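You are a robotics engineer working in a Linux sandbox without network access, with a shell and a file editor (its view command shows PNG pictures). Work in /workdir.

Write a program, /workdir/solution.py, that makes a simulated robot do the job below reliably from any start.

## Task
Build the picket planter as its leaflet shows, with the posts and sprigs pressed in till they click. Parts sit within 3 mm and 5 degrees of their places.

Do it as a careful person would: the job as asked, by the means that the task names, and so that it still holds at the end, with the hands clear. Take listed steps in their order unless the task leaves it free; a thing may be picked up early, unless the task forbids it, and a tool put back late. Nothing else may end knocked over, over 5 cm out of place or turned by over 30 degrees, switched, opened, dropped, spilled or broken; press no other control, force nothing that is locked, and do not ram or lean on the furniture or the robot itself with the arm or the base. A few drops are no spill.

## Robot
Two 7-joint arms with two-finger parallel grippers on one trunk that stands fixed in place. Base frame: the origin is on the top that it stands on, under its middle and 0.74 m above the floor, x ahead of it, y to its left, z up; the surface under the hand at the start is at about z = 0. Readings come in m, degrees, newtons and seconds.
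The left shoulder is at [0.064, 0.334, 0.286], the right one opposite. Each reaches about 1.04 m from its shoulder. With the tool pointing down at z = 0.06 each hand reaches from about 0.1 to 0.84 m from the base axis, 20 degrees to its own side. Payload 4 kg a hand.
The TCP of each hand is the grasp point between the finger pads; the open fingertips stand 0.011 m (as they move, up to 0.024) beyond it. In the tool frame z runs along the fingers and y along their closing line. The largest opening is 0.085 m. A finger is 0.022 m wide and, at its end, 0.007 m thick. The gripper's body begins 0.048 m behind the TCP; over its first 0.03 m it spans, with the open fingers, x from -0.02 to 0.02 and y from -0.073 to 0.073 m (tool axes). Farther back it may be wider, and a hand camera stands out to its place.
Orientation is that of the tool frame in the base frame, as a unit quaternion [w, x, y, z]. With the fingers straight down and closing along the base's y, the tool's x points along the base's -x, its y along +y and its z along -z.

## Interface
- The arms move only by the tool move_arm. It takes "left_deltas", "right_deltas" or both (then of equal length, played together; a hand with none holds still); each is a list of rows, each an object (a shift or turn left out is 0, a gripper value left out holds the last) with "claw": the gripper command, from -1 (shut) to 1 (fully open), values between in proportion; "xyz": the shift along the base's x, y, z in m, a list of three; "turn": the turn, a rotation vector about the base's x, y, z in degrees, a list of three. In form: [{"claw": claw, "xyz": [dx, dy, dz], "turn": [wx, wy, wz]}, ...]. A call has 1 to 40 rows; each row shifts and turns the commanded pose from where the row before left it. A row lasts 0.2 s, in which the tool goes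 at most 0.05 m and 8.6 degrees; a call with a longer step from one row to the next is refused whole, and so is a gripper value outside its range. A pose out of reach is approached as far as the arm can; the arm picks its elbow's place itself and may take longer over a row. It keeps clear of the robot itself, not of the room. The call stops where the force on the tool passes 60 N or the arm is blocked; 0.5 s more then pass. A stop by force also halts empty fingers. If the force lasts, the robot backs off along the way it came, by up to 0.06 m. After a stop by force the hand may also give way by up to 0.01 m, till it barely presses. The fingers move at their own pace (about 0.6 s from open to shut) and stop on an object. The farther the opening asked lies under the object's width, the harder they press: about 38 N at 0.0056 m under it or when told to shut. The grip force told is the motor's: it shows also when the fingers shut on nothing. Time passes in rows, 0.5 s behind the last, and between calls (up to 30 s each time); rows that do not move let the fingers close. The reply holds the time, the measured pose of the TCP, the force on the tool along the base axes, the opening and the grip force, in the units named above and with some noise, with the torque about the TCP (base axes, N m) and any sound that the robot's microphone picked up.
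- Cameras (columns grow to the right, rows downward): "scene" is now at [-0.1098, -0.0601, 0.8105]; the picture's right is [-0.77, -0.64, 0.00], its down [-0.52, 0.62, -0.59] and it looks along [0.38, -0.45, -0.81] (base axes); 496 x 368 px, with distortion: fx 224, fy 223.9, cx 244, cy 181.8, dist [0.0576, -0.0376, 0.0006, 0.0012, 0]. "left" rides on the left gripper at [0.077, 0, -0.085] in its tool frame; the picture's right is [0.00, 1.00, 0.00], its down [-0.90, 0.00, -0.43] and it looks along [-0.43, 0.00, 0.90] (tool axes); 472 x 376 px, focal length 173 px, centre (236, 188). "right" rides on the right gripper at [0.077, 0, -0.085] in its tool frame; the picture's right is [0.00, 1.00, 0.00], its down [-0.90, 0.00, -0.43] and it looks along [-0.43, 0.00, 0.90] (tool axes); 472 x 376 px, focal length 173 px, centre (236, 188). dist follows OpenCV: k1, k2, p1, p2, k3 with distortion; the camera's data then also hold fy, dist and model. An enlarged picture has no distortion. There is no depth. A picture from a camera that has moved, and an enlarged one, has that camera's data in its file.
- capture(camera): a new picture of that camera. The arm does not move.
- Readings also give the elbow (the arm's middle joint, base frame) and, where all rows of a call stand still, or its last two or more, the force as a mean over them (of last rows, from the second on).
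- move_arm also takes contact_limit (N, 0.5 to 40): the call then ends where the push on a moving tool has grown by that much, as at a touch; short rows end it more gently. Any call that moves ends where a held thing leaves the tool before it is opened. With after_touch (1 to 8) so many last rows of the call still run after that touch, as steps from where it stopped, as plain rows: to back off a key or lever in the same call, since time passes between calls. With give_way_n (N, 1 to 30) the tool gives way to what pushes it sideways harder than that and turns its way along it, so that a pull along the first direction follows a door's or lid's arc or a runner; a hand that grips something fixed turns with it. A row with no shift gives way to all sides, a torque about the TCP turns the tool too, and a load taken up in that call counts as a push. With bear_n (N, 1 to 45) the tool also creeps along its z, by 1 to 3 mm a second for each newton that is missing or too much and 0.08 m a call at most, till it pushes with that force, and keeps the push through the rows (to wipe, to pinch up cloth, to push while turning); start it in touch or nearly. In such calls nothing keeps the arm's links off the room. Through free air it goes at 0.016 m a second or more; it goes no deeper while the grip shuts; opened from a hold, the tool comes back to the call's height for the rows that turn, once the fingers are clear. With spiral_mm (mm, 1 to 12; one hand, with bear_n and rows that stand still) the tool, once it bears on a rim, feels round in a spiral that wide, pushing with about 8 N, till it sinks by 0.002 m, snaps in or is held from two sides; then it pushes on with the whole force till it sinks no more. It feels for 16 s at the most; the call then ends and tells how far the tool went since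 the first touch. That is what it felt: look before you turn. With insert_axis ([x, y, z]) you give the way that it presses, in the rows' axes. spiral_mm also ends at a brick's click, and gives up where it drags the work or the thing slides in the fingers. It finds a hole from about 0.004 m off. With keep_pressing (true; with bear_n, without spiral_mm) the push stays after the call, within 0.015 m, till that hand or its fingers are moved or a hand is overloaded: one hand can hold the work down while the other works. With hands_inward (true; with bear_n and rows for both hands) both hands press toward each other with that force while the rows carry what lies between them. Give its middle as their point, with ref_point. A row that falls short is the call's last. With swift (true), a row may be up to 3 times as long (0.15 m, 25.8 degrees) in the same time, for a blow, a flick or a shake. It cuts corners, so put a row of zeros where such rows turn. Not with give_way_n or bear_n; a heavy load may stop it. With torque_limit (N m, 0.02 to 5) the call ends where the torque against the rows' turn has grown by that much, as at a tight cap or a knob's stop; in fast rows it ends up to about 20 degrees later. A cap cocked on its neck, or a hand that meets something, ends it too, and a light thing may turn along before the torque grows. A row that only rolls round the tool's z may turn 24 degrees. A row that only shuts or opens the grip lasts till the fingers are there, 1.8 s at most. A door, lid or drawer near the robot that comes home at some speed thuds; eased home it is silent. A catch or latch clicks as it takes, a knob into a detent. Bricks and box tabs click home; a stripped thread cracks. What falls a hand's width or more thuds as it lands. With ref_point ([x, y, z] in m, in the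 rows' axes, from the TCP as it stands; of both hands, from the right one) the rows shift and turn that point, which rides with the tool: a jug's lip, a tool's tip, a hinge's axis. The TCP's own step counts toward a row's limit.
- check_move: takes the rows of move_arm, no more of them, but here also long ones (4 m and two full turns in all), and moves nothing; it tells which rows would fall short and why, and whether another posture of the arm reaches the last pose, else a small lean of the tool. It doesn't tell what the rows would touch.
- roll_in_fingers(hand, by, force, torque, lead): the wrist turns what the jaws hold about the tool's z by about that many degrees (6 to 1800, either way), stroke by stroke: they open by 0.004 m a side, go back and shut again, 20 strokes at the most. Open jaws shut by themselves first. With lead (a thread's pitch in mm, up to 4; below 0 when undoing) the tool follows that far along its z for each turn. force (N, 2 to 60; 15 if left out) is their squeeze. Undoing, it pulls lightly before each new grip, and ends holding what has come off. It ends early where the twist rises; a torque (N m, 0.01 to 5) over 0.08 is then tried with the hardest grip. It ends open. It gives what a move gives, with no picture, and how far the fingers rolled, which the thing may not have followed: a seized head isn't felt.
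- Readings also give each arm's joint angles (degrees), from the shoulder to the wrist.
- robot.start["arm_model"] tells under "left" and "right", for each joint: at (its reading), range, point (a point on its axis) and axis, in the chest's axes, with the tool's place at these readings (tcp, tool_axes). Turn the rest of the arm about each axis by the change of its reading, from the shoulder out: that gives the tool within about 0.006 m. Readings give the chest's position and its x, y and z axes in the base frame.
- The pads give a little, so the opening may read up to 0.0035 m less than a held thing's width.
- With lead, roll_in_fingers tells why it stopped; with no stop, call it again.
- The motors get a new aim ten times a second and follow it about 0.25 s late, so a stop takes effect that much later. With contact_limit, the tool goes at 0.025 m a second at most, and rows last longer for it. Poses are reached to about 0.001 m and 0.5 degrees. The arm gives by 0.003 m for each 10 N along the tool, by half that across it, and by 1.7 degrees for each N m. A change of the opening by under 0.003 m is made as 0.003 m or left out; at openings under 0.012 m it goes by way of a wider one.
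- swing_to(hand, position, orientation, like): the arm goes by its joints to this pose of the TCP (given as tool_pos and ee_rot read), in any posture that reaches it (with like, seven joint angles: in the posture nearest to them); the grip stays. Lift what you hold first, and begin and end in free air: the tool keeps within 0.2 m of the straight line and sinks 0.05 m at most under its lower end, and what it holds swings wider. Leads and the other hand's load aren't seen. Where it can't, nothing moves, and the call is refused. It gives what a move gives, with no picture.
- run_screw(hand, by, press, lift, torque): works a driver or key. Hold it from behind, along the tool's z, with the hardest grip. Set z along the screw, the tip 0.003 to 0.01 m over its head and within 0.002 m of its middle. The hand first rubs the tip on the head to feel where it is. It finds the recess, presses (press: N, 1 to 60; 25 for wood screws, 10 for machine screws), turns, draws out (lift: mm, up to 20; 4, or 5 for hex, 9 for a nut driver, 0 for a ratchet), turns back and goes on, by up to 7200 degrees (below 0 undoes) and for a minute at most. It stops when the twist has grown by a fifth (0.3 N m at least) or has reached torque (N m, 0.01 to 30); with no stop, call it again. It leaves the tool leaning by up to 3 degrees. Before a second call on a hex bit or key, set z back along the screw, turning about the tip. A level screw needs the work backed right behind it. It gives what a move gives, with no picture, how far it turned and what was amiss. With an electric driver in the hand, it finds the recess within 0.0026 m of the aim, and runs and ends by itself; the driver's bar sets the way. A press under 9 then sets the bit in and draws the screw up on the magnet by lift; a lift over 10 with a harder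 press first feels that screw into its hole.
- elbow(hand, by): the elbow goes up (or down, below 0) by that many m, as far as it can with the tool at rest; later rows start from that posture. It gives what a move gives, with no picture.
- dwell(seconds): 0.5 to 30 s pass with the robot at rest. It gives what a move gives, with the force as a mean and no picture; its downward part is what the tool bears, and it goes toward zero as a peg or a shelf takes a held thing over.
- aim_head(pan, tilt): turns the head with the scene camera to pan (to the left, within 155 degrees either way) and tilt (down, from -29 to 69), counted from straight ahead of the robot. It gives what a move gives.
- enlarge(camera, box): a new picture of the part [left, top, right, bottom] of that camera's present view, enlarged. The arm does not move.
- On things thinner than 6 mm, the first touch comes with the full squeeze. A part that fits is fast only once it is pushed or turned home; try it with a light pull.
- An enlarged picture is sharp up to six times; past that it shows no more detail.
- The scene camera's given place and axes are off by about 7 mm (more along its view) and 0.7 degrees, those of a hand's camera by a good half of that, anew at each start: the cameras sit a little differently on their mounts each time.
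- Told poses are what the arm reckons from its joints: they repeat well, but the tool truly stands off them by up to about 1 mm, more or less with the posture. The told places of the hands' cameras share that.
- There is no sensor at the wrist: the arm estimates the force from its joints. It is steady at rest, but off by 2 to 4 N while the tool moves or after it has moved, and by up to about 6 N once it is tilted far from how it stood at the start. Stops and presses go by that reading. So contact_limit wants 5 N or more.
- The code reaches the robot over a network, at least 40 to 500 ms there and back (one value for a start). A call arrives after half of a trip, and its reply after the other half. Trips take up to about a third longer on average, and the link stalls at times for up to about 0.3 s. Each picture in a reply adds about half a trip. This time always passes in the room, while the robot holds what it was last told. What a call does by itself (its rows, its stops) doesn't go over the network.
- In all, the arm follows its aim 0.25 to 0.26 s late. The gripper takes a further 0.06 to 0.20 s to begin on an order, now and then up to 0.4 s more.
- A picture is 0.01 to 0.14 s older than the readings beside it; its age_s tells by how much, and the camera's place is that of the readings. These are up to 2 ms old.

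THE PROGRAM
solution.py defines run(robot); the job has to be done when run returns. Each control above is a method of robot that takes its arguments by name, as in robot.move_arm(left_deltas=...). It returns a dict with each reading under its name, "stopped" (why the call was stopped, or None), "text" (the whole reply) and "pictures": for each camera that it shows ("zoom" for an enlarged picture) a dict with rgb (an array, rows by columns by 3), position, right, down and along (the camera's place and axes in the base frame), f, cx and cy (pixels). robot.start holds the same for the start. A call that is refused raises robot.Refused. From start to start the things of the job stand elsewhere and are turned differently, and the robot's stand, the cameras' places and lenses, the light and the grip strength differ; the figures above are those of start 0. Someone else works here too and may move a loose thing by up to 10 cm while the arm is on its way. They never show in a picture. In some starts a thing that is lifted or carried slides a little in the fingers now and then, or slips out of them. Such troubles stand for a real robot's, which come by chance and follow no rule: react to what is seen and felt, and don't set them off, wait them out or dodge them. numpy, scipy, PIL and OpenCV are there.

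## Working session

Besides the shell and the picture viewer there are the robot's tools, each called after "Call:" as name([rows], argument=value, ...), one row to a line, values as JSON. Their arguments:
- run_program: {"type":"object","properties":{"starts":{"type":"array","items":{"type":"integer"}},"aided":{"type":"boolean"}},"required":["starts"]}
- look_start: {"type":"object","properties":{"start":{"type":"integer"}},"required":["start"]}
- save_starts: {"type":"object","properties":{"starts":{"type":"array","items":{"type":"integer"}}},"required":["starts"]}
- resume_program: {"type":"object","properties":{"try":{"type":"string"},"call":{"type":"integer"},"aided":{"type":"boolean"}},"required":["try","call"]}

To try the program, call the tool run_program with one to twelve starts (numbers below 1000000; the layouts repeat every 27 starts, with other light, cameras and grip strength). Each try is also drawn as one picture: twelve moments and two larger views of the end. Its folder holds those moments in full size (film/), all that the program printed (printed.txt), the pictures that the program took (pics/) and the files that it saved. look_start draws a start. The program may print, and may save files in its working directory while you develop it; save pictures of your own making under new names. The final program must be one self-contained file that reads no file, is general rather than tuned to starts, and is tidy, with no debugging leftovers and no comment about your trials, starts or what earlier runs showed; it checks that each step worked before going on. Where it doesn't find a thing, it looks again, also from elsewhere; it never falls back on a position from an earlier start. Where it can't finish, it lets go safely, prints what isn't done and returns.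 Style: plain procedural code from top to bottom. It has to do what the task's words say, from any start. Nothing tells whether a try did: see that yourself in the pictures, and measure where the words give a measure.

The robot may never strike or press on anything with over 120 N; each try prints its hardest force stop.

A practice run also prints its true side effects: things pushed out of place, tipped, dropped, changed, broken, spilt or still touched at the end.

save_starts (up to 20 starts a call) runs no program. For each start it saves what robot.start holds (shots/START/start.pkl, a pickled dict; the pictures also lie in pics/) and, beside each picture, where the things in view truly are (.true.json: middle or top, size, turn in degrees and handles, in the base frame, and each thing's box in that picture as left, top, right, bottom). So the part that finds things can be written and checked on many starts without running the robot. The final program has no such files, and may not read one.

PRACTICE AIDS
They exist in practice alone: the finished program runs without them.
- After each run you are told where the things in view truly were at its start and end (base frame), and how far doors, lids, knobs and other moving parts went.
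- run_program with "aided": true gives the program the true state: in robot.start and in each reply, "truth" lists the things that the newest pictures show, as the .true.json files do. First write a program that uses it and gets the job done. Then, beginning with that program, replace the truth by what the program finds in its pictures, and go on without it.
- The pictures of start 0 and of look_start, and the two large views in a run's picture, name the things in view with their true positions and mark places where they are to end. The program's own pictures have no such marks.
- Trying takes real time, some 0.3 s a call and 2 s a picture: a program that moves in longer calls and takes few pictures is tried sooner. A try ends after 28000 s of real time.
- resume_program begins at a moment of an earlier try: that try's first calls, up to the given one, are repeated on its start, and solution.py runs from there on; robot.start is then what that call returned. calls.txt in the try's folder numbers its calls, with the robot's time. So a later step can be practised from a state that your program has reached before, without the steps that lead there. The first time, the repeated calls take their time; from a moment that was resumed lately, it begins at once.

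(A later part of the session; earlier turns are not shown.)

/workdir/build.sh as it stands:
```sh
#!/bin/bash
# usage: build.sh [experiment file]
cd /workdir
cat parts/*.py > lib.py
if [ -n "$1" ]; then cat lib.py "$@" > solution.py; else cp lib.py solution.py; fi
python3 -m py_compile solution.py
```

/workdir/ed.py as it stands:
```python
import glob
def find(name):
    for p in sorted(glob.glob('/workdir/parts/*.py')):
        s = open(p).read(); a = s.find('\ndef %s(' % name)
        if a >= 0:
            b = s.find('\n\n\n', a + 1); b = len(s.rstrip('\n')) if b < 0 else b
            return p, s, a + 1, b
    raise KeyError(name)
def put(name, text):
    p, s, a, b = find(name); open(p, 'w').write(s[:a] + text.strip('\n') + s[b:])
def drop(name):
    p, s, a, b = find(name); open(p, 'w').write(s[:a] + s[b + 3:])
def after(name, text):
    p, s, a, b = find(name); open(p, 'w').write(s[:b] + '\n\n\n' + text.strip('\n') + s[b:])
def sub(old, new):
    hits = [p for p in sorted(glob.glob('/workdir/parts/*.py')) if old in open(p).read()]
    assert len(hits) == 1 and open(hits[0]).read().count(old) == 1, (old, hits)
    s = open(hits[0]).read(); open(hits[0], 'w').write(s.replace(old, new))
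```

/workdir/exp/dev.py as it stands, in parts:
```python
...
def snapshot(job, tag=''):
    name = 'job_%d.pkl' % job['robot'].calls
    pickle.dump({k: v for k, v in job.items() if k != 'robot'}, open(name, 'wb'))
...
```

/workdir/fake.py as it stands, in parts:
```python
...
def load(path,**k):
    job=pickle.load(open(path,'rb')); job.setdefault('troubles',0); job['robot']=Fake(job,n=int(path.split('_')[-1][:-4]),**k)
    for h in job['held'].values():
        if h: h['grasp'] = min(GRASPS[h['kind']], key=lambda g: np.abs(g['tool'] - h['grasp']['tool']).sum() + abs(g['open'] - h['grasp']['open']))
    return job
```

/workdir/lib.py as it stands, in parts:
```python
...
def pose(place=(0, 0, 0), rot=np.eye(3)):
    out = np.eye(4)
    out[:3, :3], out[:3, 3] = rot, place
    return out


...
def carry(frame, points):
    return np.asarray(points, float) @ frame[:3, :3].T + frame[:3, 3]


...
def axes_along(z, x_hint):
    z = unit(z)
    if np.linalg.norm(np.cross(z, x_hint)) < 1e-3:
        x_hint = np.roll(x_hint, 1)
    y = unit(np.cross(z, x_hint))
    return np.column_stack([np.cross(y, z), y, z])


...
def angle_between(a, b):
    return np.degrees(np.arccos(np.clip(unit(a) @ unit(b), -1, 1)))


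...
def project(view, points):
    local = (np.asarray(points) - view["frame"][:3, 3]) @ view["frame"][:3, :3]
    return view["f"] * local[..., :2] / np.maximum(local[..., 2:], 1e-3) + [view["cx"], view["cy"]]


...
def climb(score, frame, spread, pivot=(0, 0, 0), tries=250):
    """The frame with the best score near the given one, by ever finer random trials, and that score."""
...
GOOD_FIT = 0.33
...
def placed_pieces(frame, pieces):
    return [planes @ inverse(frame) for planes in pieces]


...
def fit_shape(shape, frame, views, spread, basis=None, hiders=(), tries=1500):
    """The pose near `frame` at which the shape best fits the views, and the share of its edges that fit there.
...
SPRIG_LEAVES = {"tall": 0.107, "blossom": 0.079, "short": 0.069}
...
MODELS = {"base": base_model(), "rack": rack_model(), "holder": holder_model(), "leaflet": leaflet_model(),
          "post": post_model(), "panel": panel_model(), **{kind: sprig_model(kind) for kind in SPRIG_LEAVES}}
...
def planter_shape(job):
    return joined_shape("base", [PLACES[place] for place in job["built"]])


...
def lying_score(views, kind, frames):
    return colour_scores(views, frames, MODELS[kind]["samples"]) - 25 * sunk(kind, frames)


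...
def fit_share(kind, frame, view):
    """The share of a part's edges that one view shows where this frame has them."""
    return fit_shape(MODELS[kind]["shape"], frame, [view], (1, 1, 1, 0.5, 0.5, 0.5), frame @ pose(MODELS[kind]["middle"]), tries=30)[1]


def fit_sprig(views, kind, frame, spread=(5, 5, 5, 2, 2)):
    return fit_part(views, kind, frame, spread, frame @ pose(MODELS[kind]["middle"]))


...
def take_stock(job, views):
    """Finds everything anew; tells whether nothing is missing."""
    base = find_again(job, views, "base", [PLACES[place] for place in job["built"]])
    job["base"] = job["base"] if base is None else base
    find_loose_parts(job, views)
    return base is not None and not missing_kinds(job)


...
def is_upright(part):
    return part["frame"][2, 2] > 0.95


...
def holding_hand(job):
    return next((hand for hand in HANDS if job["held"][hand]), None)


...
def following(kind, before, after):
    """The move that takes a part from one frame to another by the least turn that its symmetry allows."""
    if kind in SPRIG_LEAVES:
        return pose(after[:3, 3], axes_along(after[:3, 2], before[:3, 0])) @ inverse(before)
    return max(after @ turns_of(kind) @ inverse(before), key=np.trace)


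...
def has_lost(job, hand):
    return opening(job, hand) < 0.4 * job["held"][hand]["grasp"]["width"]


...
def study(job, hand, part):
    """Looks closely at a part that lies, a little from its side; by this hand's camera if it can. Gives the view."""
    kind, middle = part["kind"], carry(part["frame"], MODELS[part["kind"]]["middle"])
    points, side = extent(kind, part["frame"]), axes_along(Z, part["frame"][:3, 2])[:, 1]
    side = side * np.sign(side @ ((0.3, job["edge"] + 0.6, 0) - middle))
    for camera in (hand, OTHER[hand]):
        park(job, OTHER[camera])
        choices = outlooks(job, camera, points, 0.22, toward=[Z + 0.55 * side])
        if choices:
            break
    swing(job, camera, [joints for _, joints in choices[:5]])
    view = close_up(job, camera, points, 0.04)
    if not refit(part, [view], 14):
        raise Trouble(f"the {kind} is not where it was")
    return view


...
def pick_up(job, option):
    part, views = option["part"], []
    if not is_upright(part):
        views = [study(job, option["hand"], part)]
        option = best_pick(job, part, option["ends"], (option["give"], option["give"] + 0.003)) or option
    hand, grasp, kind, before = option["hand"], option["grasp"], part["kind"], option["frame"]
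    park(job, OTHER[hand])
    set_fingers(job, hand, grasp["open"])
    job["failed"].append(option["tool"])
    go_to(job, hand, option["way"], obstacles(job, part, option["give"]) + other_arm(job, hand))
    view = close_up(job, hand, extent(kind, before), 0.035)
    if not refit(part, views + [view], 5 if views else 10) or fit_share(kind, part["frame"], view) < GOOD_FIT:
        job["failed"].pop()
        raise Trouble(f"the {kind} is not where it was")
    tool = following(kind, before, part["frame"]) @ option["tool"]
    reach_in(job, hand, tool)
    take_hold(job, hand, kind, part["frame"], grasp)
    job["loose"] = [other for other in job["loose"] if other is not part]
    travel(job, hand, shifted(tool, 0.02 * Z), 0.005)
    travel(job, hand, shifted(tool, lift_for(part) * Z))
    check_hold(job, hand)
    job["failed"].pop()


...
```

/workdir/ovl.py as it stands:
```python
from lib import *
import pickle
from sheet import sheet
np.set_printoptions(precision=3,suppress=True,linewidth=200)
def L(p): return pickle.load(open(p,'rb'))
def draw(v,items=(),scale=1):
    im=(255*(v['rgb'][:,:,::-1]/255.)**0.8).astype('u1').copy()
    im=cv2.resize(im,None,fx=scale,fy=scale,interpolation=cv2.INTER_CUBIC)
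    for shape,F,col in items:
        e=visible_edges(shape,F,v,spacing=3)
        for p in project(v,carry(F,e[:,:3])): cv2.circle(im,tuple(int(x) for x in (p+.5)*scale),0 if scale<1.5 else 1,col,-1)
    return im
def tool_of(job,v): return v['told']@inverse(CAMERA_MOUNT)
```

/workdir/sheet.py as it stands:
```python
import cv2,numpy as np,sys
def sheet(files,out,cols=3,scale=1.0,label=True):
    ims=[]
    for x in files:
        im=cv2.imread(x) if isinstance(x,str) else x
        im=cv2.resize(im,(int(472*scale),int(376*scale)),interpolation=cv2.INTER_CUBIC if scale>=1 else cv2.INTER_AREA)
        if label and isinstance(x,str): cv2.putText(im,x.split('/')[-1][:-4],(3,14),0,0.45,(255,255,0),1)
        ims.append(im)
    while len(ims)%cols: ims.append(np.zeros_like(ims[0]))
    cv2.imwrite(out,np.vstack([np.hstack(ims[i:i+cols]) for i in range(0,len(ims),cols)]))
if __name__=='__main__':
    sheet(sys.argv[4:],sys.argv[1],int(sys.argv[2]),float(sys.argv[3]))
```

```bash
cd /workdir && cat t_plan.py | head -40; sed -n 22,66p runs/026_start7/printed.txt | cut -c1-170
```

```text
from lib import *
import pickle,sys,time
print({k:len(v) for k,v in GRASPS.items()})
def lean(g): return int(round(np.degrees(np.arctan2(-g['tool'][0,2],-g['tool'][2,2]))))
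def load(s):
    D=pickle.load(open(f'v/D{s}.pkl','rb')); job=D['job']; st=pickle.load(open(f'shots/{s}/start.pkl','rb'))
    job.update(edge=job['edge_fine'],readings=dict(st),held={h:None for h in HANDS},rng=np.random.default_rng(0),built=[])
    job['arms']={h:read_arm(st['arm_model'][h],np.array([0,0,0.2858])) for h in HANDS}
    job['border']=job['rack'][1,3]+0.105
    job['loose']=[{'kind':k,'frame':job['rack']@F} for k,F in SLOTS]+[{'kind':k,'frame':F} for k,F in D['sprigs']]
    return job
def show(o): return '%s%s%d'%(o['hand'][0].upper(),o['grasp']['zone'][0],lean(o['grasp']))
if __name__=='__main__':
  for s in (sys.argv[1:] or (0,1,2,3,6,7,9,13,19,21,23,26)):
    job=load(s); out=[]; t=time.time()
    for place,(kind,F) in enumerate(PLACES):
        ends=place_options(job,place)
        parts=[p for p in job['loose'] if p['kind']==kind]
        part=parts[-1] if kind in('post','panel') else parts[0]
        starts=pick_options(job,part)
        r=best_route(kind,starts,ends)
        if r is None: out.append('%s NONE(%d,%d)'%(kind[:2],len(starts),len(ends)))
        else: out.append('%s %s>%s%s %.1f'%(kind[:2],show(r[1]),''.join(show(p)+'>' for p in r[2][:-1]),show(r[3]) if r[2] else '',r[0]))
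        job['loose']=[p for p in job['loose'] if p is not part]; job['built'].append(place)
    print(s,' | '.join(out),'t %.0f'%(time.time()-t),flush=True)
  aim [ 270.5 -112.8    0. ] [94.8  0.   0. ] 0.78 to go [ -0.1  -0.1 -22.7] [-0.2  0.1 -0. ]
   creep [ 0.2 -0.1  0.7] [-0.23 -0.02  0.02]
   creep [ 0.2  0.1 -0.5] [ 0.24 -0.23  0.14]
   #61 move_arm t=147 stopped=stopped in row 6 (right hand): touch; the commanded pose now lies on the row's line, as far along as the tool got 
  grip #65 [ 0.3  0.4 -0.2] [-0.1 -0.1  0.1] share 0.74 op 0.0180 err [-1.   1.  -0.4] tilt 0/0
  aim [ 270.5 -112.8    0. ] [94.8  0.   0. ] 0.74 to go [  0.4  -0.3 -22.6] [-0.3  0.1  0.1]
   creep [-0.3 -0.1  0.9] [-0.15  0.08 -0.1 ]
   creep [-0.3  0.2 -0.3] [-0.16  0.2  -0.1 ]
   #68 move_arm t=154 stopped=stopped in row 6 (right hand): touch; the commanded pose now lies on the row's line, as far along as the tool got 
  grip #72 [ 0.2 -0.4  0.1] [-0.1  0.  -0.1] share 0.75 op 0.0180 err [-0.7  1.7 -0.4] tilt 0/0
  aim [ 270.5 -112.7    0. ] [94.8  0.   0. ] 0.75 to go [ -0.   -0.2 -22.6] [ 0.2 -0.   0.1]
   creep [ 0.3 -0.3  0.1] [ 0.28 -0.08 -0.24]
   creep [-0.4  0.7 -0.2] [-0.19  0.13  0.45]
   #75 move_arm t=162 stopped=stopped in row 6 (right hand): touch; the commanded pose now lies on the row's line, as far along as the tool got 
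  grip #79 [ 0.3 -0.   0.2] [ 0. -0. -0.] share 0.73 op 0.0180 err [-0.5  2.   0.2] tilt 0/0
  aim [ 270.4 -112.5    0. ] [94.8  0.   0. ] 0.73 to go [ -0.4  -0.3 -22.2] [ 0.2 -0.1 -0.4]
   creep [-0.5 -0.7  1.1] [-0.15  0.1  -0.25]
   creep [ 0.2  0.3 -0.7] [ 0.32 -0.11 -0.25]
   #82 move_arm t=169 stopped=stopped in row 6 (right hand): touch; the commanded pose now lies on the row's line, as far along as the tool got 
  grip #86 [-0.4 -0.  -0.3] [-0.  -0.  -0.1] share 0.75 op 0.0180 err [-1.2  0.9 -0.5] tilt 0/0
  aim [ 270.5 -112.8    0. ] [94.8  0.   0. ] 0.75 to go [ -0.4  -0.2 -22.4] [-0.3  0.2  0.1]
   creep [-0.5  0.7  0.5] [-0.14  0.01  0.36]
   creep [-0.5 -0.3 -0.7] [-0.14  0.01 -0.22]
   #89 move_arm t=176 stopped=stopped in row 5 (right hand): touch; the commanded pose now lies on the row's line, as far along as the tool got 
  grip #93 [ 0.2 -0.3 -0. ] [ 0.  -0.   0.1] share 0.73 op 0.0180 err [-1.1  1.3  0.3] tilt 0/0
  aim [ 270.5 -112.6    0. ] [94.8  0.   0. ] 0.73 to go [ -0.7   0.4 -23.3] [ 0.1 -0.1  0.2]
   creep [-0.6 -0.2  0.1] [-0.11  0.1  -0.23]
   creep [0.7 0.3 0.1] [ 0.35 -0.11  0.46]
   #96 move_arm t=183 stopped=stopped in row 6 (right hand): touch; the commanded pose now lies on the row's line, as far along as the tool got 
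Trouble: the post did not go in.
RECOVER #97 t=184 real=264 left [0.3614, -0.0613, 0.2279] op 0.0852 gf 0 F [-0.9, 0.2, 1.8] M [0.07, -0.05, 0.08] right [0.3486, -0.1798, 0.1256] op 0.0180 gf 37 F [0.8, 
   #100 OFF right [ 61.   9.  39. 115.  -7.  58. -14.] [ 36.  -1.   0. 111.  -8.  49.  13.] [ 51.  -2.  15. 111.  -8.  49.  12.]
STOCK #111 t=217 real=336 base [ 272.3 -113.6    0. ] [94.9  0.   0. ] rack [277.2  84.1   0. ] [3.6 0.  0. ] holder [ 315.2 -309.4    0. ] [-0.3  0.   0. ] edge -0.485 m
      blossom [ 476.9 -257.     2.7] [ 10.5  63.4 -70.9]
      short [149.7 -42.7  23.8] [ 46.3  90.  130.5]
      short [ 193.9 -222.3   23.8] [172.5  88.5  -0.5]
      tall [ 432.6 -327.1   32.3] [-131.3   84.5 -180. ]
      short [ 562.6 -299.5   11.7] [-128.8   86.7   -4.4]
      short [ 122.5 -398.9   29.6] [-1.  87.6 14.2]
      blossom [ 201.3 -372.9    3.8] [-86.8  65.5 -66.2]
SET #111 t=217 real=336 0 Rt0/27
   #118 OFF left [-26. -56. -14.  86.  21.  69. -75.] [-31. -57. -18.  93.  24.  70. -64.] [ -0. -44. -34.  93.  54.  94. -93.]
  grip #128 [-0.8  1.1 -1.8] [0.5 0.1 0.8] share 0.83 op 0.0180 err [-1.3 -0.7  0.8] tilt 1/1
  aim [ 270.3 -114.6    0. ] [94.7  0.   0. ] 0.83 to go [ -2.5  -1.4 -57.8] [ 0.9  0.2 -0.7]
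  grip #132 [-0.1 -0.1  0.2] [0.2 0.1 0.1] share 0.79 op 0.0180 err [-1.4 -0.4  0.3] tilt 1/0
```

```bash
cd /workdir && sed -n 156,178p runs/026_start0/printed.txt | cut -c1-170 | grep -v "^      "; echo; sed -n '238,268p' runs/026_start7/printed.txt | cut -c1-170| grep -v "creep\|aim"; echo;  sed -n '168,232p' runs/026_start13/printed.txt | cut -c1-170| grep -v "creep\|aim\|   short"
```

```text
   creep [-0.1 -0.4  0.6] [ 0.33 -0.12 -0.25]
   #377 move_arm t=747 stopped=stopped in row 9 (right hand): touch; the commanded pose now lies on the row's line, as far along as the tool got 
  seated True 0.71 err [-2.5  0.3 -0.5] tilt 0/0
PICK #381 t=749 real=1085 tall Ll-75/26 cost 1.9 give 0.000 [ 385.3 -342.6    4.1] [63.3 84.1 -1.8]
  refit #384 tall [ 385.3 -342.6    4.1] [63.3 84.1 -1.8] False 0.29 err [ 0.5  1.4 -2.7] tilt 82/84
Trouble: the tall is not where it was.
RECOVER #384 t=760 real=1094 left [0.4149, -0.1992, 0.1204] op 0.0288 gf 0 F [-0.6, -0.6, -3.0] M [-0.13, -0.21, 0.08] right [0.322, -0.3286, 0.6647] op 0.0168 gf 0 F [1.
STOCK #401 t=806 real=1151 base [ 219.9 -367.9    0. ] [91.5  0.   0. ] rack [ 225.7 -161.5    0. ] [-2.1  0.   0. ] holder [ 264.7 -560.1    0. ] [0. 0. 0.] edge -0.735 
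PICK #401 t=806 real=1154 tall Ll75/26 cost 1.8 give 0.000 [ 385.2 -342.1    3.2] [61.3 82.3 -3.3]
  refit #405 tall [ 383.2 -344.7    3.6] [61.7 81.6 -3.4] True 0.52 err [-1.7 -1.4  1. ] tilt 82/82
  refit #412 tall [ 384.5 -342.5    3.5] [61.5 81.9 -3.3] True 0.44 err [-0.1  0.8  0.3] tilt 82/82
  one view 0.50
PASS #417 t=857 real=1203 Lt-24/45
  grip #422 [0.9 1.3 0.4] [-0.   0.1 -0.2] share 0.62 op 0.0040 err [-0.9  1.7 -0.8] tilt 79/79
SET #427 t=875 real=1234 8 Lt-24/45
   #430 swing_to REFUSED it found no way there; nothing moved [  25.   26.   -4.  120. -104.   53. -149.] [  51.   25.  -21.   87. -137.   -9.  -98.]

   #620 move_arm t=1473 stopped=- snap
PICK #623 t=1476 real=2220 short Rt-48/45 cost 1.6 give 0.000 [ 122.5 -398.9   29.6] [-1.  87.6 14.2]
  refit #629 short [ 121.6 -398.7   30. ] [-1.1 87.6 13.5] True 0.47 err [2.4 3.2 8.2] tilt 91/88
  refit #632 short [ 124.  -399.2   30.2] [20.3 89.  35.9] True 0.35 err [4.6 1.3 6.4] tilt 91/89
  one view 0.57
   #634 move_arm t=1507 stopped=stopped in row 7 (right hand): touch; the commanded pose now lies on the row's line, as far along as the tool got 
Trouble: the fingers met something on their way to the part.
RECOVER #635 t=1508 real=2254 left [0.3221, 0.3281, 0.6643] op 0.0425 gf 0 F [0.4, -0.4, -1.8] M [-0.07, 0.08, 0.2] right [0.3365, -0.4286, 0.075] op 0.0449 gf 0 F [0.2, 
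STOCK #649 t=1554 real=2326 base [ 271.  -114.8    0. ] [95.5  0.   0. ] rack [276.7  84.    0. ] [3.5 0.  0. ] holder [ 315. -310.    0.] [-0.4  0.   0. ] edge -0.485 mi
      short [149.5 -43.5  23.3] [ 118.2   89.  -157.6]
      short [ 121.4 -400.    30.7] [ 2.5 88.3 17.4]
PICK #649 t=1554 real=2334 short Ll75/26 cost 2.3 give 0.000 [ 121.4 -400.    30.7] [ 2.5 88.3 17.4]
  refit #655 short [ 120.3 -397.9   28.2] [ 3.8 88.5 18.9] True 0.58 err [1.1 3.4 5.2] tilt 91/89
  refit #658 short [ 121.1 -398.3   27.1] [118.2  89.3 134.5] True 0.61 err [1.3 1.3 1.4] tilt 91/91
  one view 0.70
PASS #663 t=1621 real=2402 Rt-24/45
  grip #669 [ 1.1  0.2 -0.1] [-0.   0.9 -0.6] share 0.51 op 0.0048 err [ 1.  -1.3 -0.3] tilt 31/31
SET #674 t=1650 real=2450 13 Rt-24/45
  grip #680 [5.2 1.8 0.9] [-0.  -1.5  0.4] share 0.51 op 0.0223 err [-1.4  1.2  0.6] tilt 1/2
  grip #684 [-0.7 -1.7  1. ] [-0.   0.9 -0.3] share 0.51 op 0.0300 err [-1.5  1.   0.8] tilt 1/1
   #687 move_arm t=1712 stopped=stopped in row 17 (right hand): touch; the commanded pose now lies on the row's line, as far along as the tool got snap
PICK #690 t=1716 real=2585 short Ll90/26 cost 2.1 give 0.000 [149.5 -43.5  23.3] [ 118.2   89.  -157.6]
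  refit #694 short [149.5 -43.5  23.3] [ 118.2   89.  -157.6] False 0.18 err [ 1.4 -0.6 -3. ] tilt 91/91
Trouble: the short is not where it was.
RECOVER #694 t=1730 real=2599 left [0.189, -0.0204, 0.1963] op 0.0228 gf 0 F [-1.5, -0.6, 0.5] M [0.1, -0.11, 0.14] right [0.3217, -0.3289, 0.6644] op 0.0425 gf 0 F [2.5,
STOCK #708 t=1760 real=2667 base [ 271.3 -114.4    0. ] [95.4  0.   0. ] rack [277.2  84.6   0. ] [3.6 0.  0. ] holder [ 315.6 -309.3    0. ] [-0.4  0.   0. ] edge -0.485
      short [150.5 -43.   23. ] [-51.8  89.7  32.9]

   #421 move_arm t=848 stopped=stopped in row 18 (left hand): touch; the commanded pose now lies on the row's line, as far along as the tool got 
   #424 move_arm t=851 stopped=- snap
PICK #427 t=855 real=1246 blossom Ll-105/26 cost 1.6 give 0.000 [  29.8 -182.5    2.5] [11.3 73.5  7.3]
  refit #431 blossom [  29.8 -182.5    2.5] [11.3 73.5  7.3] False 0.28 err [1.8 3.6 8.8] tilt 80/74
Trouble: the blossom is not where it was.
RECOVER #431 t=870 real=1259 left [0.0921, -0.1822, 0.1584] op 0.0422 gf 0 F [1.1, -0.9, 0.2] M [0.16, 0.18, 0.11] right [0.3229, -0.3289, 0.6648] op 0.0228 gf 0 F [-1.0,
STOCK #447 t=902 real=1304 base [172.9 -67.4   0. ] [91.3  0.   0. ] rack [349.5 131.4   0. ] [1.7 0.  0. ] holder [ 314.6 -258.9    0. ] [0.1 0.  0. ] edge -0.433 missin
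      blossom [ 309.4 -420.6    4.4] [-109.1   64.8   74.1]
      blossom [  73.9 -255.6   28.6] [-38.9  65.3 -85.5]
PICK #447 t=902 real=1308 blossom Ll90/26 cost 2.5 give 0.000 [  73.9 -255.6   28.6] [-38.9  65.3 -85.5]
   #449 OFF right [ 81.   5.  76.  89. -41.  78.  80.] [-18.   1. -33.  49. -22.  94. 105.] [ -0.   1. -13.  50. -23.  94. 105.]
  refit #454 blossom [  73.9 -255.6   28.6] [-38.9  65.3 -85.5] False 0.06 err [ 23.2 -14.3  14.3] tilt 80/88
Trouble: the blossom is not where it was.
RECOVER #454 t=939 real=1342 left [0.154, -0.1964, 0.1636] op 0.0422 gf 0 F [1.7, -1.8, -0.4] M [0.44, 0.31, 0.06] right [0.3224, -0.3286, 0.6648] op 0.0228 gf 0 F [0.2, 
STOCK #470 t=972 real=1389 base [172.9 -67.2   0. ] [91.3  0.   0. ] rack [349.5 132.    0. ] [1.9 0.  0. ] holder [ 314.1 -258.9    0. ] [0.1 0.  0. ] edge -0.433 missin
      blossom [ 308.7 -423.2    2.3] [-125.1   61.7   60.6]
      blossom [  24.4 -179.7   10. ] [-72.5  68.3 -71.6]
PICK #470 t=972 real=1395 blossom Ll105/26 cost 2.0 give 0.000 [  24.4 -179.7   10. ] [-72.5  68.3 -71.6]
  refit #475 blossom [  26.5 -178.    10.4] [10.3 83.2 10.5] True 0.44 err [1.5 2.6 3. ] tilt 80/83
  refit #480 blossom [  26.9 -180.1    5.5] [-67.   68.7 -66. ] True 0.40 err [1.5 1.5 0.8] tilt 80/81
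  one view 0.37
PASS #485 t=1030 real=1455 Rt0/43
  grip #492 [1.6 1.6 0.1] [-0.  -1.6  0.9] share 0.38 op 0.0046 err [ 1.5 -0.2  1.6] tilt 23/23
SET #497 t=1055 real=1497 9 Rt0/43
  grip #505 [ 0.4 -2.1  0. ] [ 0.  -0.  -0.3] share 0.53 op 0.0205 err [-1.1  0.4  0.7] tilt 1/0
  grip #509 [-0.1  0.2  0. ] [ 0.  -0.1 -0.2] share 0.52 op 0.0277 err [-0.4  0.5  1. ] tilt 0/0
   #512 move_arm t=1101 stopped=stopped in row 18 (right hand): touch; the commanded pose now lies on the row's line, as far along as the tool got 
   #515 move_arm t=1104 stopped=- snap
PICK #518 t=1108 real=1597 blossom Ll75/26 cost 2.5 give 0.000 [ 308.7 -423.2    2.3] [-125.1   61.7   60.6]
  refit #523 blossom [ 310.7 -423.4    0.1] [-123.1   60.9   61.8] True 0.42 err [1.2 0.8 1. ] tilt 82/77
  refit #527 blossom [ 311.5 -421.4    4.1] [-116.7   60.7   67.4] True 0.36 err [1.  1.2 1.6] tilt 82/79
  one view 0.28
Trouble: the blossom is not where it was.
RECOVER #527 t=1135 real=1625 left [0.2494, -0.3767, 0.095] op 0.0141 gf 0 F [2.7, -1.9, -1.7] M [0.26, 0.45, -0.17] right [0.3226, -0.3288, 0.6647] op 0.0407 gf 0 F [-1.
STOCK #546 t=1177 real=1683 base [172.9 -67.3   0. ] [91.2  0.   0. ] rack [349.8 131.3   0. ] [1.8 0.  0. ] holder [ 314.7 -258.7    0. ] [0.1 0.  0. ] edge -0.433 missi
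      blossom [ 310.6 -419.2    7.5] [-115.5   65.5   68.4]
PICK #546 t=1177 real=1687 blossom Ll-75/26 cost 2.5 give 0.000 [ 310.6 -419.2    7.5] [-115.5   65.5   68.4]
  refit #551 blossom [ 311.3 -419.7    7.5] [-109.3   61.    74. ] True 0.50 err [-0.1  0.7  0.5] tilt 82/82
  refit #554 blossom [ 311.7 -419.6    7.7] [-109.5   60.3   73.8] True 0.51 err [0.3 1.  1.1] tilt 82/82
  one view 0.53
PASS #559 t=1230 real=1746 Rt0/43
   #574 OFF right [ 48.   2.  -1. 104.  14. -49. -17.] [ 40.  -1.  43.  89.  82. -24. -33.] [ 18.  -0.  22.  88.  82. -24. -34.]
   #576 OFF right [ 19.   0.  18. 100.  16.  22.  55.] [  3.   2.   1. 107. -44.  69. 143.] [ 16.   2.  14. 108. -45.  69. 144.]
   #577 OFF right [ 16.   2.  14. 108. -45.  69. 144.] [  2.   2.   0. 108. -47.  71. 147.] [ 16.   1.  14. 108. -47.  71. 147.]
  grip #579 [ 1.2 -0.  -1.1] [ 0.  -0.4 -0.3] share 0.67 op 0.0046 err [0.7 1.2 0.9] tilt 43/44
SET #584 t=1284 real=1836 10 Rt0/43
   #596 OFF left [  44.  -56.  -52.   63.   15.   76. -145.] [  49.  -52.  -78.   62.   36.   68. -145.] [  49.  -45.  -92.   62.   51.   74. -153.]
  grip #603 [ 2.7 -1.9  1.8] [ 0.  -0.9 -0.1] share 0.61 op 0.0209 err [-1.5  1.1  1.8] tilt 1/1
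```

```bash
cd /workdir && cat > t_v.py <<'E'
from ovl import *
import sys
ims=[]
for run,jb,kind,n in [('0',381,'tall',384),('7',690,'short',694),('7',623,'short',629),('7',623,'short',632),('13',427,'blossom',431),('13',447,'blossom',454),('13',518,'blossom',523),('13',518,'blossom',527),('0',401,'tall',405)]:
    d='runs/026_start%s/'%run; job=L(d+'job_%d.pkl'%jb); v=L(d+'v%d.pkl'%n)
    c=v['frame'][:3,3]
    parts=[p for p in job['loose'] if p['kind']==kind]
    p=min(parts,key=lambda p:np.linalg.norm(project(v,carry(p['frame'],MODELS[kind]['middle']))-[v['cx'],v['cy']])*0+np.linalg.norm(project(v,carry(p['frame'],0.09*Z))-np.array(v['rgb'].shape[1::-1])/2))
    im=draw(v,[(MODELS[kind]['shape'],p['frame'],(255,0,255))]); cv2.putText(im,run+':%d'%n,(3,14),0,0.5,(255,255,0),1); ims.append(im)
sheet(ims,'v/a.png',3,1.0)
E
python3 t_v.py
```

```text
(no output)
```

View /workdir/v/a.png

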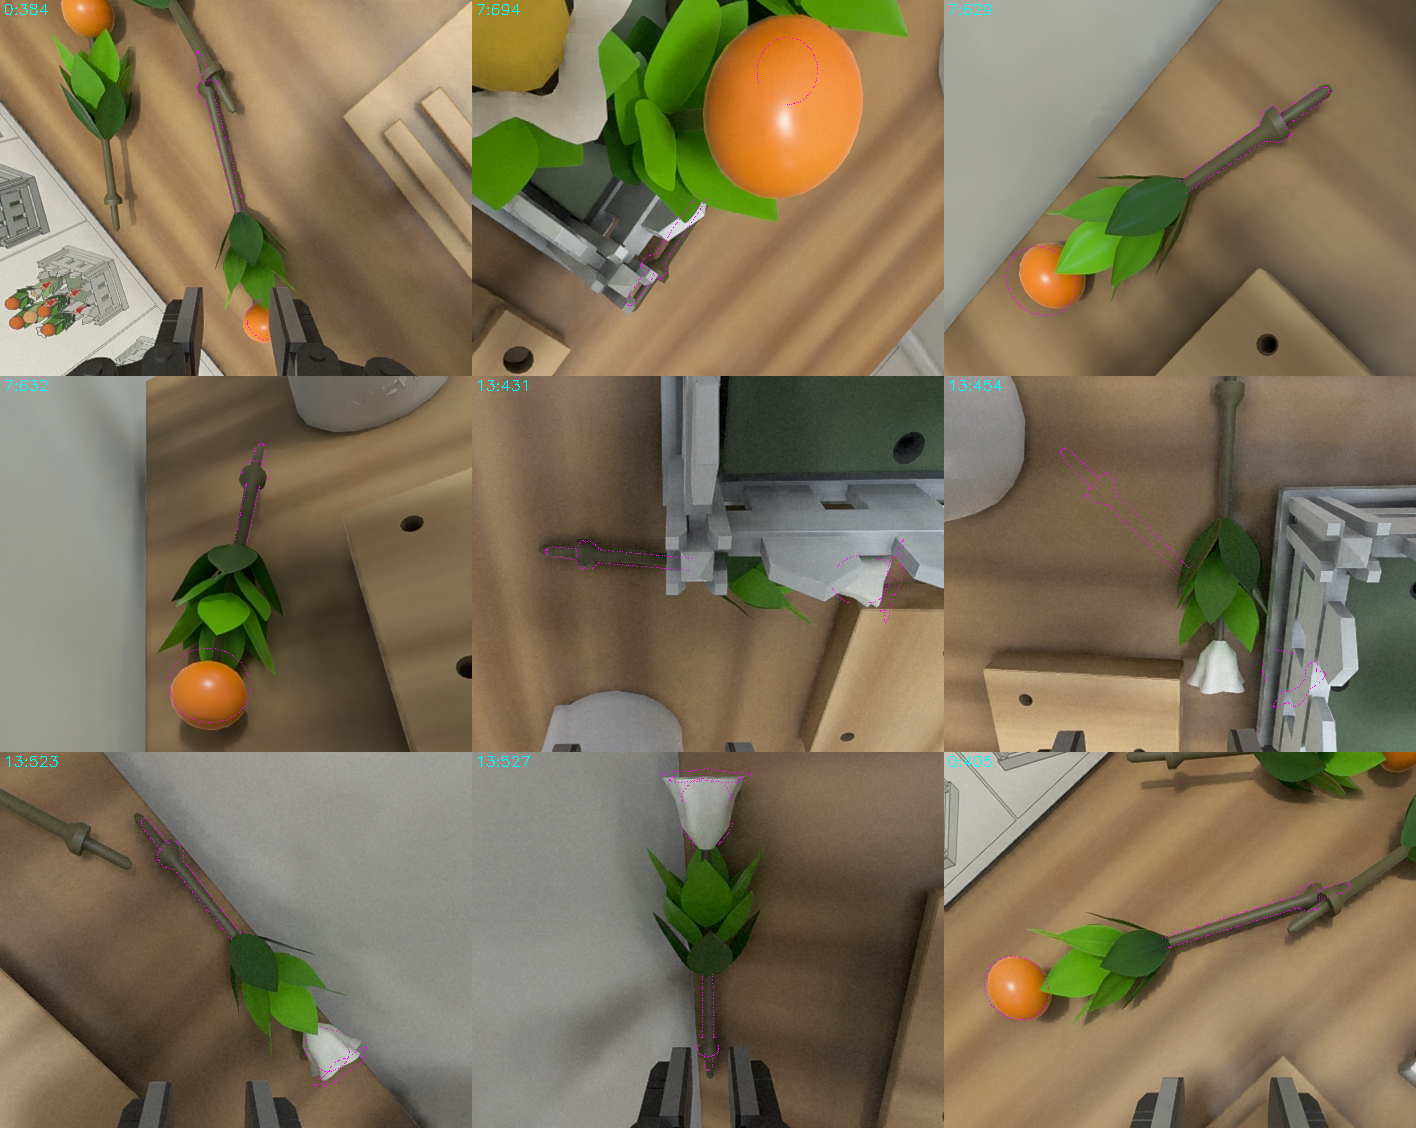

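```bash
cd /workdir && cat > t_refit.py <<'E'
from ovl import *
import lib,re,glob,sys,time
CENTRE = {'tall': .0985, 'short': .0795, 'blossom': .0825}
def cases(pat):
    for d in sorted(glob.glob(pat)):
        lines=open(d+'/printed.txt').read().split('\n')
        for i,l in enumerate(lines):
            m=re.match(r'PICK #(\d+) .* (tall|short|blossom) .*give [\d.]+ \[(.*?)\]',l)
            if not m: continue
            pos=np.array(m[3].split(),float)/1000; ns=[]
            for l2 in lines[i+1:]:
                if re.match('[A-Z]',l2): break
                m2=re.match(r'  refit #(\d+)',l2)
                if m2: ns.append(m2[1])
            if not ns: continue
            try: job=L(d+'/job_%s.pkl'%m[1])
            except Exception: continue
            part=min([p for p in job['loose'] if p['kind']==m[2]],key=lambda p:np.linalg.norm(p['frame'][:3,3]-pos))
            if is_upright(part): continue
            yield d,m[1],job,part,[L(d+'/v%s.pkl'%n) for n in ns]
def err(part,v):
    c=carry(part['frame'],CENTRE[part['kind']]*Z); T=[t for t in v['truth'] if part['kind'] in t['name']]
    if not T: return '?'
    t=min(T,key=lambda t:np.linalg.norm(c-t['centre'])); return '%s %+d'%((1000*(c-t['centre'])).round(0).astype(int),round(angle_between(part['frame'][:3,2],Z)-t['tilt']))
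if __name__=='__main__':
  for d,n,job,part,views in cases(sys.argv[1]):
    out='%s %s %s %s'%(d[5:],n,part['kind'],err(part,views[0])); t=time.time()
    for k in range(len(views)):
        for v in views: v['hiders']=placed_pieces(job['base'],planter_shape(job)['pieces'])
        s=refit(job,part,views[:k+1],(14,8)[k]); out+=' | %.2f %s'%(s,err(part,views[k]))
    print(out,'one',['%.2f'%fit_share(part['kind'],part['frame'],v) for v in views],'t%.1f'%(time.time()-t),flush=True)
E
cat > p4.py <<'E'
from ed import *
put('refit', '''
def refit(job, part, views, reach=10):
    """Fits a loose part to new views near where it was; gives the share of its edges that fit."""
    kind, frame = part["kind"], part["frame"]
    if kind not in SPRIG_LEAVES:
        tip = 1.5 if "slot" in part else 4
        frame, share = fit_shape(MODELS[kind]["shape"], frame, views, (reach, reach, tip, tip, tip, reach * 0.6), pose(carry(frame, MODELS[kind]["middle"])))
    elif is_upright(part):
        frame, share = fit_sprig(views, kind, frame, (6, 6, 4, 3, 3))
    else:
        level = pose(frame[:3, 3], axes_along(frame[:3, 2], Z))
        spread = (1 if len(views) == 1 else reach, reach, reach, reach, 0 if len(views) == 1 else reach / 2, 0)
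        by_colour, _ = climb(lambda tried: lying_score(views, kind, tried), level, spread, MODELS[kind]["middle"])
        frame, share = max((fit_sprig(views, kind, start, (5, 5, 4, 3, 3)) for start in (frame, following(kind, frame, by_colour) @ frame)), key=lambda fit: fit[1])
        frame, share = max((frame, share), fit_sprig(views, kind, frame, (6, 6, 4, 4, 4)), key=lambda fit: fit[1])
    if share > GOOD_FIT:
        part["frame"] = frame
    return share
''')
sub('if not refit(part, [view], 14):','if refit(job, part, [view], 14) < GOOD_FIT:')
sub('if not refit(part, views + [view], 5 if views else 10) or','if refit(job, part, views + [view], 8 if views else 10) < GOOD_FIT or')
E
python3 p4.py; ./build.sh exp/dev.py; (python3 t_refit.py 'runs/026*' > o1.txt & python3 t_refit.py 'runs/024*' > o2.txt; wait); cat o1.txt o2.txt
```

```text
026_start0 381 tall [ 0  1 -3] +2 | 0.48 [ 0  2 -2] +2 one ['0.49'] t0.6
026_start0 401 tall [ 1  1 -1] +0 | 0.53 [-1  0  0] +1 | 0.43 [0 0 0] +1 one ['0.51', '0.33'] t1.6
026_start0 453 blossom [-1  1  0] +0 | 0.54 [-1  1  0] +0 | 0.53 [-3  0  0] +0 one ['0.25', '0.81'] t4.0
026_start0 523 short [ 0 -2 -2] +4 | 0.71 [1 0 3] +3 | 0.67 [ 1 -1  1] +1 one ['0.64', '0.63'] t1.5
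026_start0 547 blossom [0 0 1] -1 | 0.57 [0 0 0] +0 | 0.63 [0 0 1] +0 one ['0.56', '0.70'] t4.5
026_start0 592 short [-1 -2  1] +1 | 0.76 [-2 -2  2] +2 | 0.69 [-1 -2  0] +0 one ['0.69', '0.62'] t1.5
026_start0 630 short [-1 -1  5] -6 | 0.46 [0 1 3] -5 | 0.68 [-1 -2  1] +1 one ['0.59', '0.80'] t1.6
026_start0 664 short [-1 -1 -2] -3 | 0.70 [-1 -1 -1] -2 | 0.69 [-1 -1  0] -1 one ['0.71', '0.66'] t1.6
026_start0 717 short [-1 -1  2] -2 | 0.74 [-1  0  0] -1 | 0.74 [-1  0  1] +0 one ['0.73', '0.73'] t1.7
026_start13 30 tall [ 1  2 -1] +0 | 0.63 [2 2 0] +0 | 0.69 [2 1 0] +0 one ['0.62', '0.78'] t1.0
026_start13 385 tall [-4  1  2] +6 | 0.63 [-5 -1  1] +5 | 0.62 [-2  0  1] +1 one ['0.57', '0.65'] t1.4
026_start13 427 blossom [2 4 9] -6 | 0.37 [ 0  7 12] -5 one ['0.37'] t1.6
026_start13 447 blossom [ 23 -14  14] +8 | 0.07 [ 23 -14  14] +8 one ['0.04'] t1.6
026_start13 470 blossom [-1  2  3] +3 | 0.62 [1 2 3] +3 | 0.48 [1 1 0] +1 one ['0.56', '0.41'] t3.9
026_start13 518 blossom [-1  2  4] -5 | 0.42 [1 2 3] -5 | 0.52 [0 1 1] +0 one ['0.55', '0.46'] t4.5
026_start13 546 blossom [-1  2  2] -1 | 0.52 [0 1 1] +0 | 0.51 [0 1 1] +0 one ['0.50', '0.51'] t4.1
026_start13 613 short [0 2 1] +0 | 0.79 [0 1 2] +1 | 0.72 [1 1 1] +1 one ['0.77', '0.69'] t1.6
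026_start13 679 short [0 3 5] -7 | 0.60 [ 0 -1 -2] -5 | 0.65 [1 1 1] +1 one ['0.61', '0.76'] t1.6
026_start13 723 short [ 1  1 -6] +1 | 0.59 [ 5  0 -4] +1 | 0.68 [1 1 1] +1 one ['0.64', '0.69'] t1.6
026_start13 768 short [ 1  2 -1] +2 | 0.71 [0 2 2] +3 | 0.69 [0 1 0] +1 one ['0.61', '0.81'] t1.8
026_start7 397 tall [ 1  0 -4] +2 | 0.60 [ 3  1 -1] +2 | 0.56 [-1  0  2] +0 one ['0.68', '0.44'] t1.5
026_start7 461 blossom [ 0  2 -2] +2 | 0.54 [-2  3  1] +2 | 0.60 [-1  2  0] +0 one ['0.50', '0.73'] t4.0
026_start7 500 blossom [ 0 -2  1] +0 | 0.42 [0 0 1] +0 | 0.53 [ 0 -2  1] +0 one ['0.41', '0.70'] t4.4
026_start7 532 short [0 1 1] -3 | 0.70 [-2  1 -2] -2 | 0.64 [-2  1 -1] +0 one ['0.66', '0.65'] t1.6
026_start7 576 short [ 1 -2 -9] -4 | 0.55 [ 2 -5 -7] -3 | 0.69 [-1  0  3] +1 one ['0.60', '0.76'] t1.5
026_start7 623 short [3 2 8] -3 | 0.55 [0 1 3] -2 | 0.57 [ 1 -2  0] -1 one ['0.61', '0.68'] t1.6
026_start7 649 short [2 2 8] -3 | 0.63 [0 2 2] -2 | 0.72 [2 1 1] +1 one ['0.71', '0.76'] t1.6
026_start7 690 short [ 1 -1 -3] +0 | 0.78 [-1  0 -2] +0 one ['0.79'] t0.6
026_start7 708 short [ 2  0 -2] -1 | 0.62 [ 0  0 -1] -1 | 0.65 [ 0 -1  0] +1 one ['0.54', '0.74'] t1.7
024_start0 303 tall [0 0 1] -1 | 0.53 [-1 -1  0] +0 | 0.53 [-2  0  1] +0 one ['0.47', '0.62'] t1.6
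024_start1 288 tall [1 1 1] +1 | 0.65 [0 2 1] +1 | 0.68 [1 1 2] +0 one ['0.59', '0.77'] t1.4
024_start1 375 blossom [ 1 -1  1] -1 | 0.65 [1 0 1] +0 | 0.60 [1 0 0] +0 one ['0.61', '0.58'] t4.2
024_start13 32 tall [ 1  2 -1] +1 | 0.61 [2 2 0] +1 | 0.66 [ 2  2 -1] +0 one ['0.60', '0.76'] t0.9
024_start13 354 tall [-1  2  0] +0 | 0.54 [-2  1  2] +0 | 0.55 [-2  1  1] +0 one ['0.52', '0.60'] t1.4
024_start13 426 blossom [ 0  1 -1] +2 | 0.47 [2 1 1] +2 | 0.47 [2 1 0] +0 one ['0.39', '0.53'] t3.9
024_start2 332 tall [0 1 5] +5 | 0.71 [-2  0  2] +3 | 0.79 [-1  0  1] +0 one ['0.72', '0.87'] t1.4
024_start2 371 blossom [-2  0 -1] +3 | 0.53 [-2 -1  1] +2 | 0.59 [-1  0  1] +0 one ['0.56', '0.69'] t4.4
024_start2 401 blossom [2 0 0] -1 | 0.49 [1 0 1] +0 | 0.45 [0 1 3] +0 one ['0.42', '0.50'] t4.4
```

```bash
cd /workdir && cat > t_sv.py <<'E'
from fake import *
from ovl import L,draw,sheet
from t_refit import err
import re,glob,sys,time,os
def surveys(pat):
    for d in sorted(glob.glob(pat)):
        txt=open(d+'/printed.txt').read()
        for m in re.finditer(r'RECOVER #(\d+).*?STOCK #(\d+)',txt,re.S):
            a,b=int(m[1]),int(m[2]); vs=[L(d+'/v%d.pkl'%n) for n in range(a+1,b+1) if os.path.exists(d+'/v%d.pkl'%n)]
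            yield d,a,load(d+'/job_%d.pkl'%a),vs
for d,a,job,views in surveys(sys.argv[1]):
    t=time.time(); hand=holding_hand(job)
    if hand and has_lost(job,hand): job['held'][hand]=None
    if len(sys.argv)>2: job['loose']=[p for p in job['loose'] if 'slot' in p]
    ok=take_stock(job,views); T={'truth':[t for v in views for t in v['truth']]}
    print(d[5:],a,ok,' | '.join('%s %s'%(p['kind'][:2],err(p,T)) for p in job['loose'] if p['kind'] in SPRIG_LEAVES),'t%.0f'%(time.time()-t),flush=True)
E
(python3 t_sv.py 'runs/026_start[07]' > o1.txt & python3 t_sv.py 'runs/026_start13' > o2.txt; wait); cat o1.txt o2.txt
```

```text
026_start0 323 True sh [-1 -1 -2] +1 | bl [-1  1  8] -6 | sh [-1 -2  0] +0 | sh [-1 -1 -1] +2 | ta [ 0  1 -3] +2 | bl [ 0 -1 17] +8 | sh [ 0 -1  5] -6 t22
026_start0 384 True sh [-1 -2  1] +1 | sh [-1 -1  2] -2 | sh [-1 -1  5] -6 | sh [ 0 -2 -2] +4 | ta [ 1  1 -1] +0 | bl [0 0 1] -1 | bl [-1  1  0] +0 t22
026_start7 97 True bl [ 1  2 -4] +4 | sh [ 2  0 -1] -1 | ta [ 1  0 -4] +2 | sh [ 1 -2 -9] -4 | sh [3 2 8] -4 | bl [ 0 -2  1] +0 | sh [-1  1  0] +0 t21
026_start7 635 True sh [ 1 -1 -3] +0 | sh [2 2 8] -3 t23
026_start7 694 True sh [ 2  0 -2] -1 t31
026_start13 431 True sh [ 0  2 -1] +0 | sh [0 2 1] -1 | sh [ 1  2 -1] -3 | bl [-2 -1 -4] +1 | sh [ 1  1 -3] -1 | bl [ 23 -14  14] +8 t21
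026_start13 454 True sh [ 0  2 -1] +1 | sh [1 2 0] +0 | bl [-1  2  4] -5 | sh [1 3 2] -5 | sh [-1  4  8] -9 | bl [-1  2  3] +3 t22
026_start13 527 True sh [0 2 1] +0 | sh [ 1  2 -1] +2 | sh [0 3 5] -7 | sh [ 1  1 -6] +1 | bl [-1  2  2] -1 t25
```

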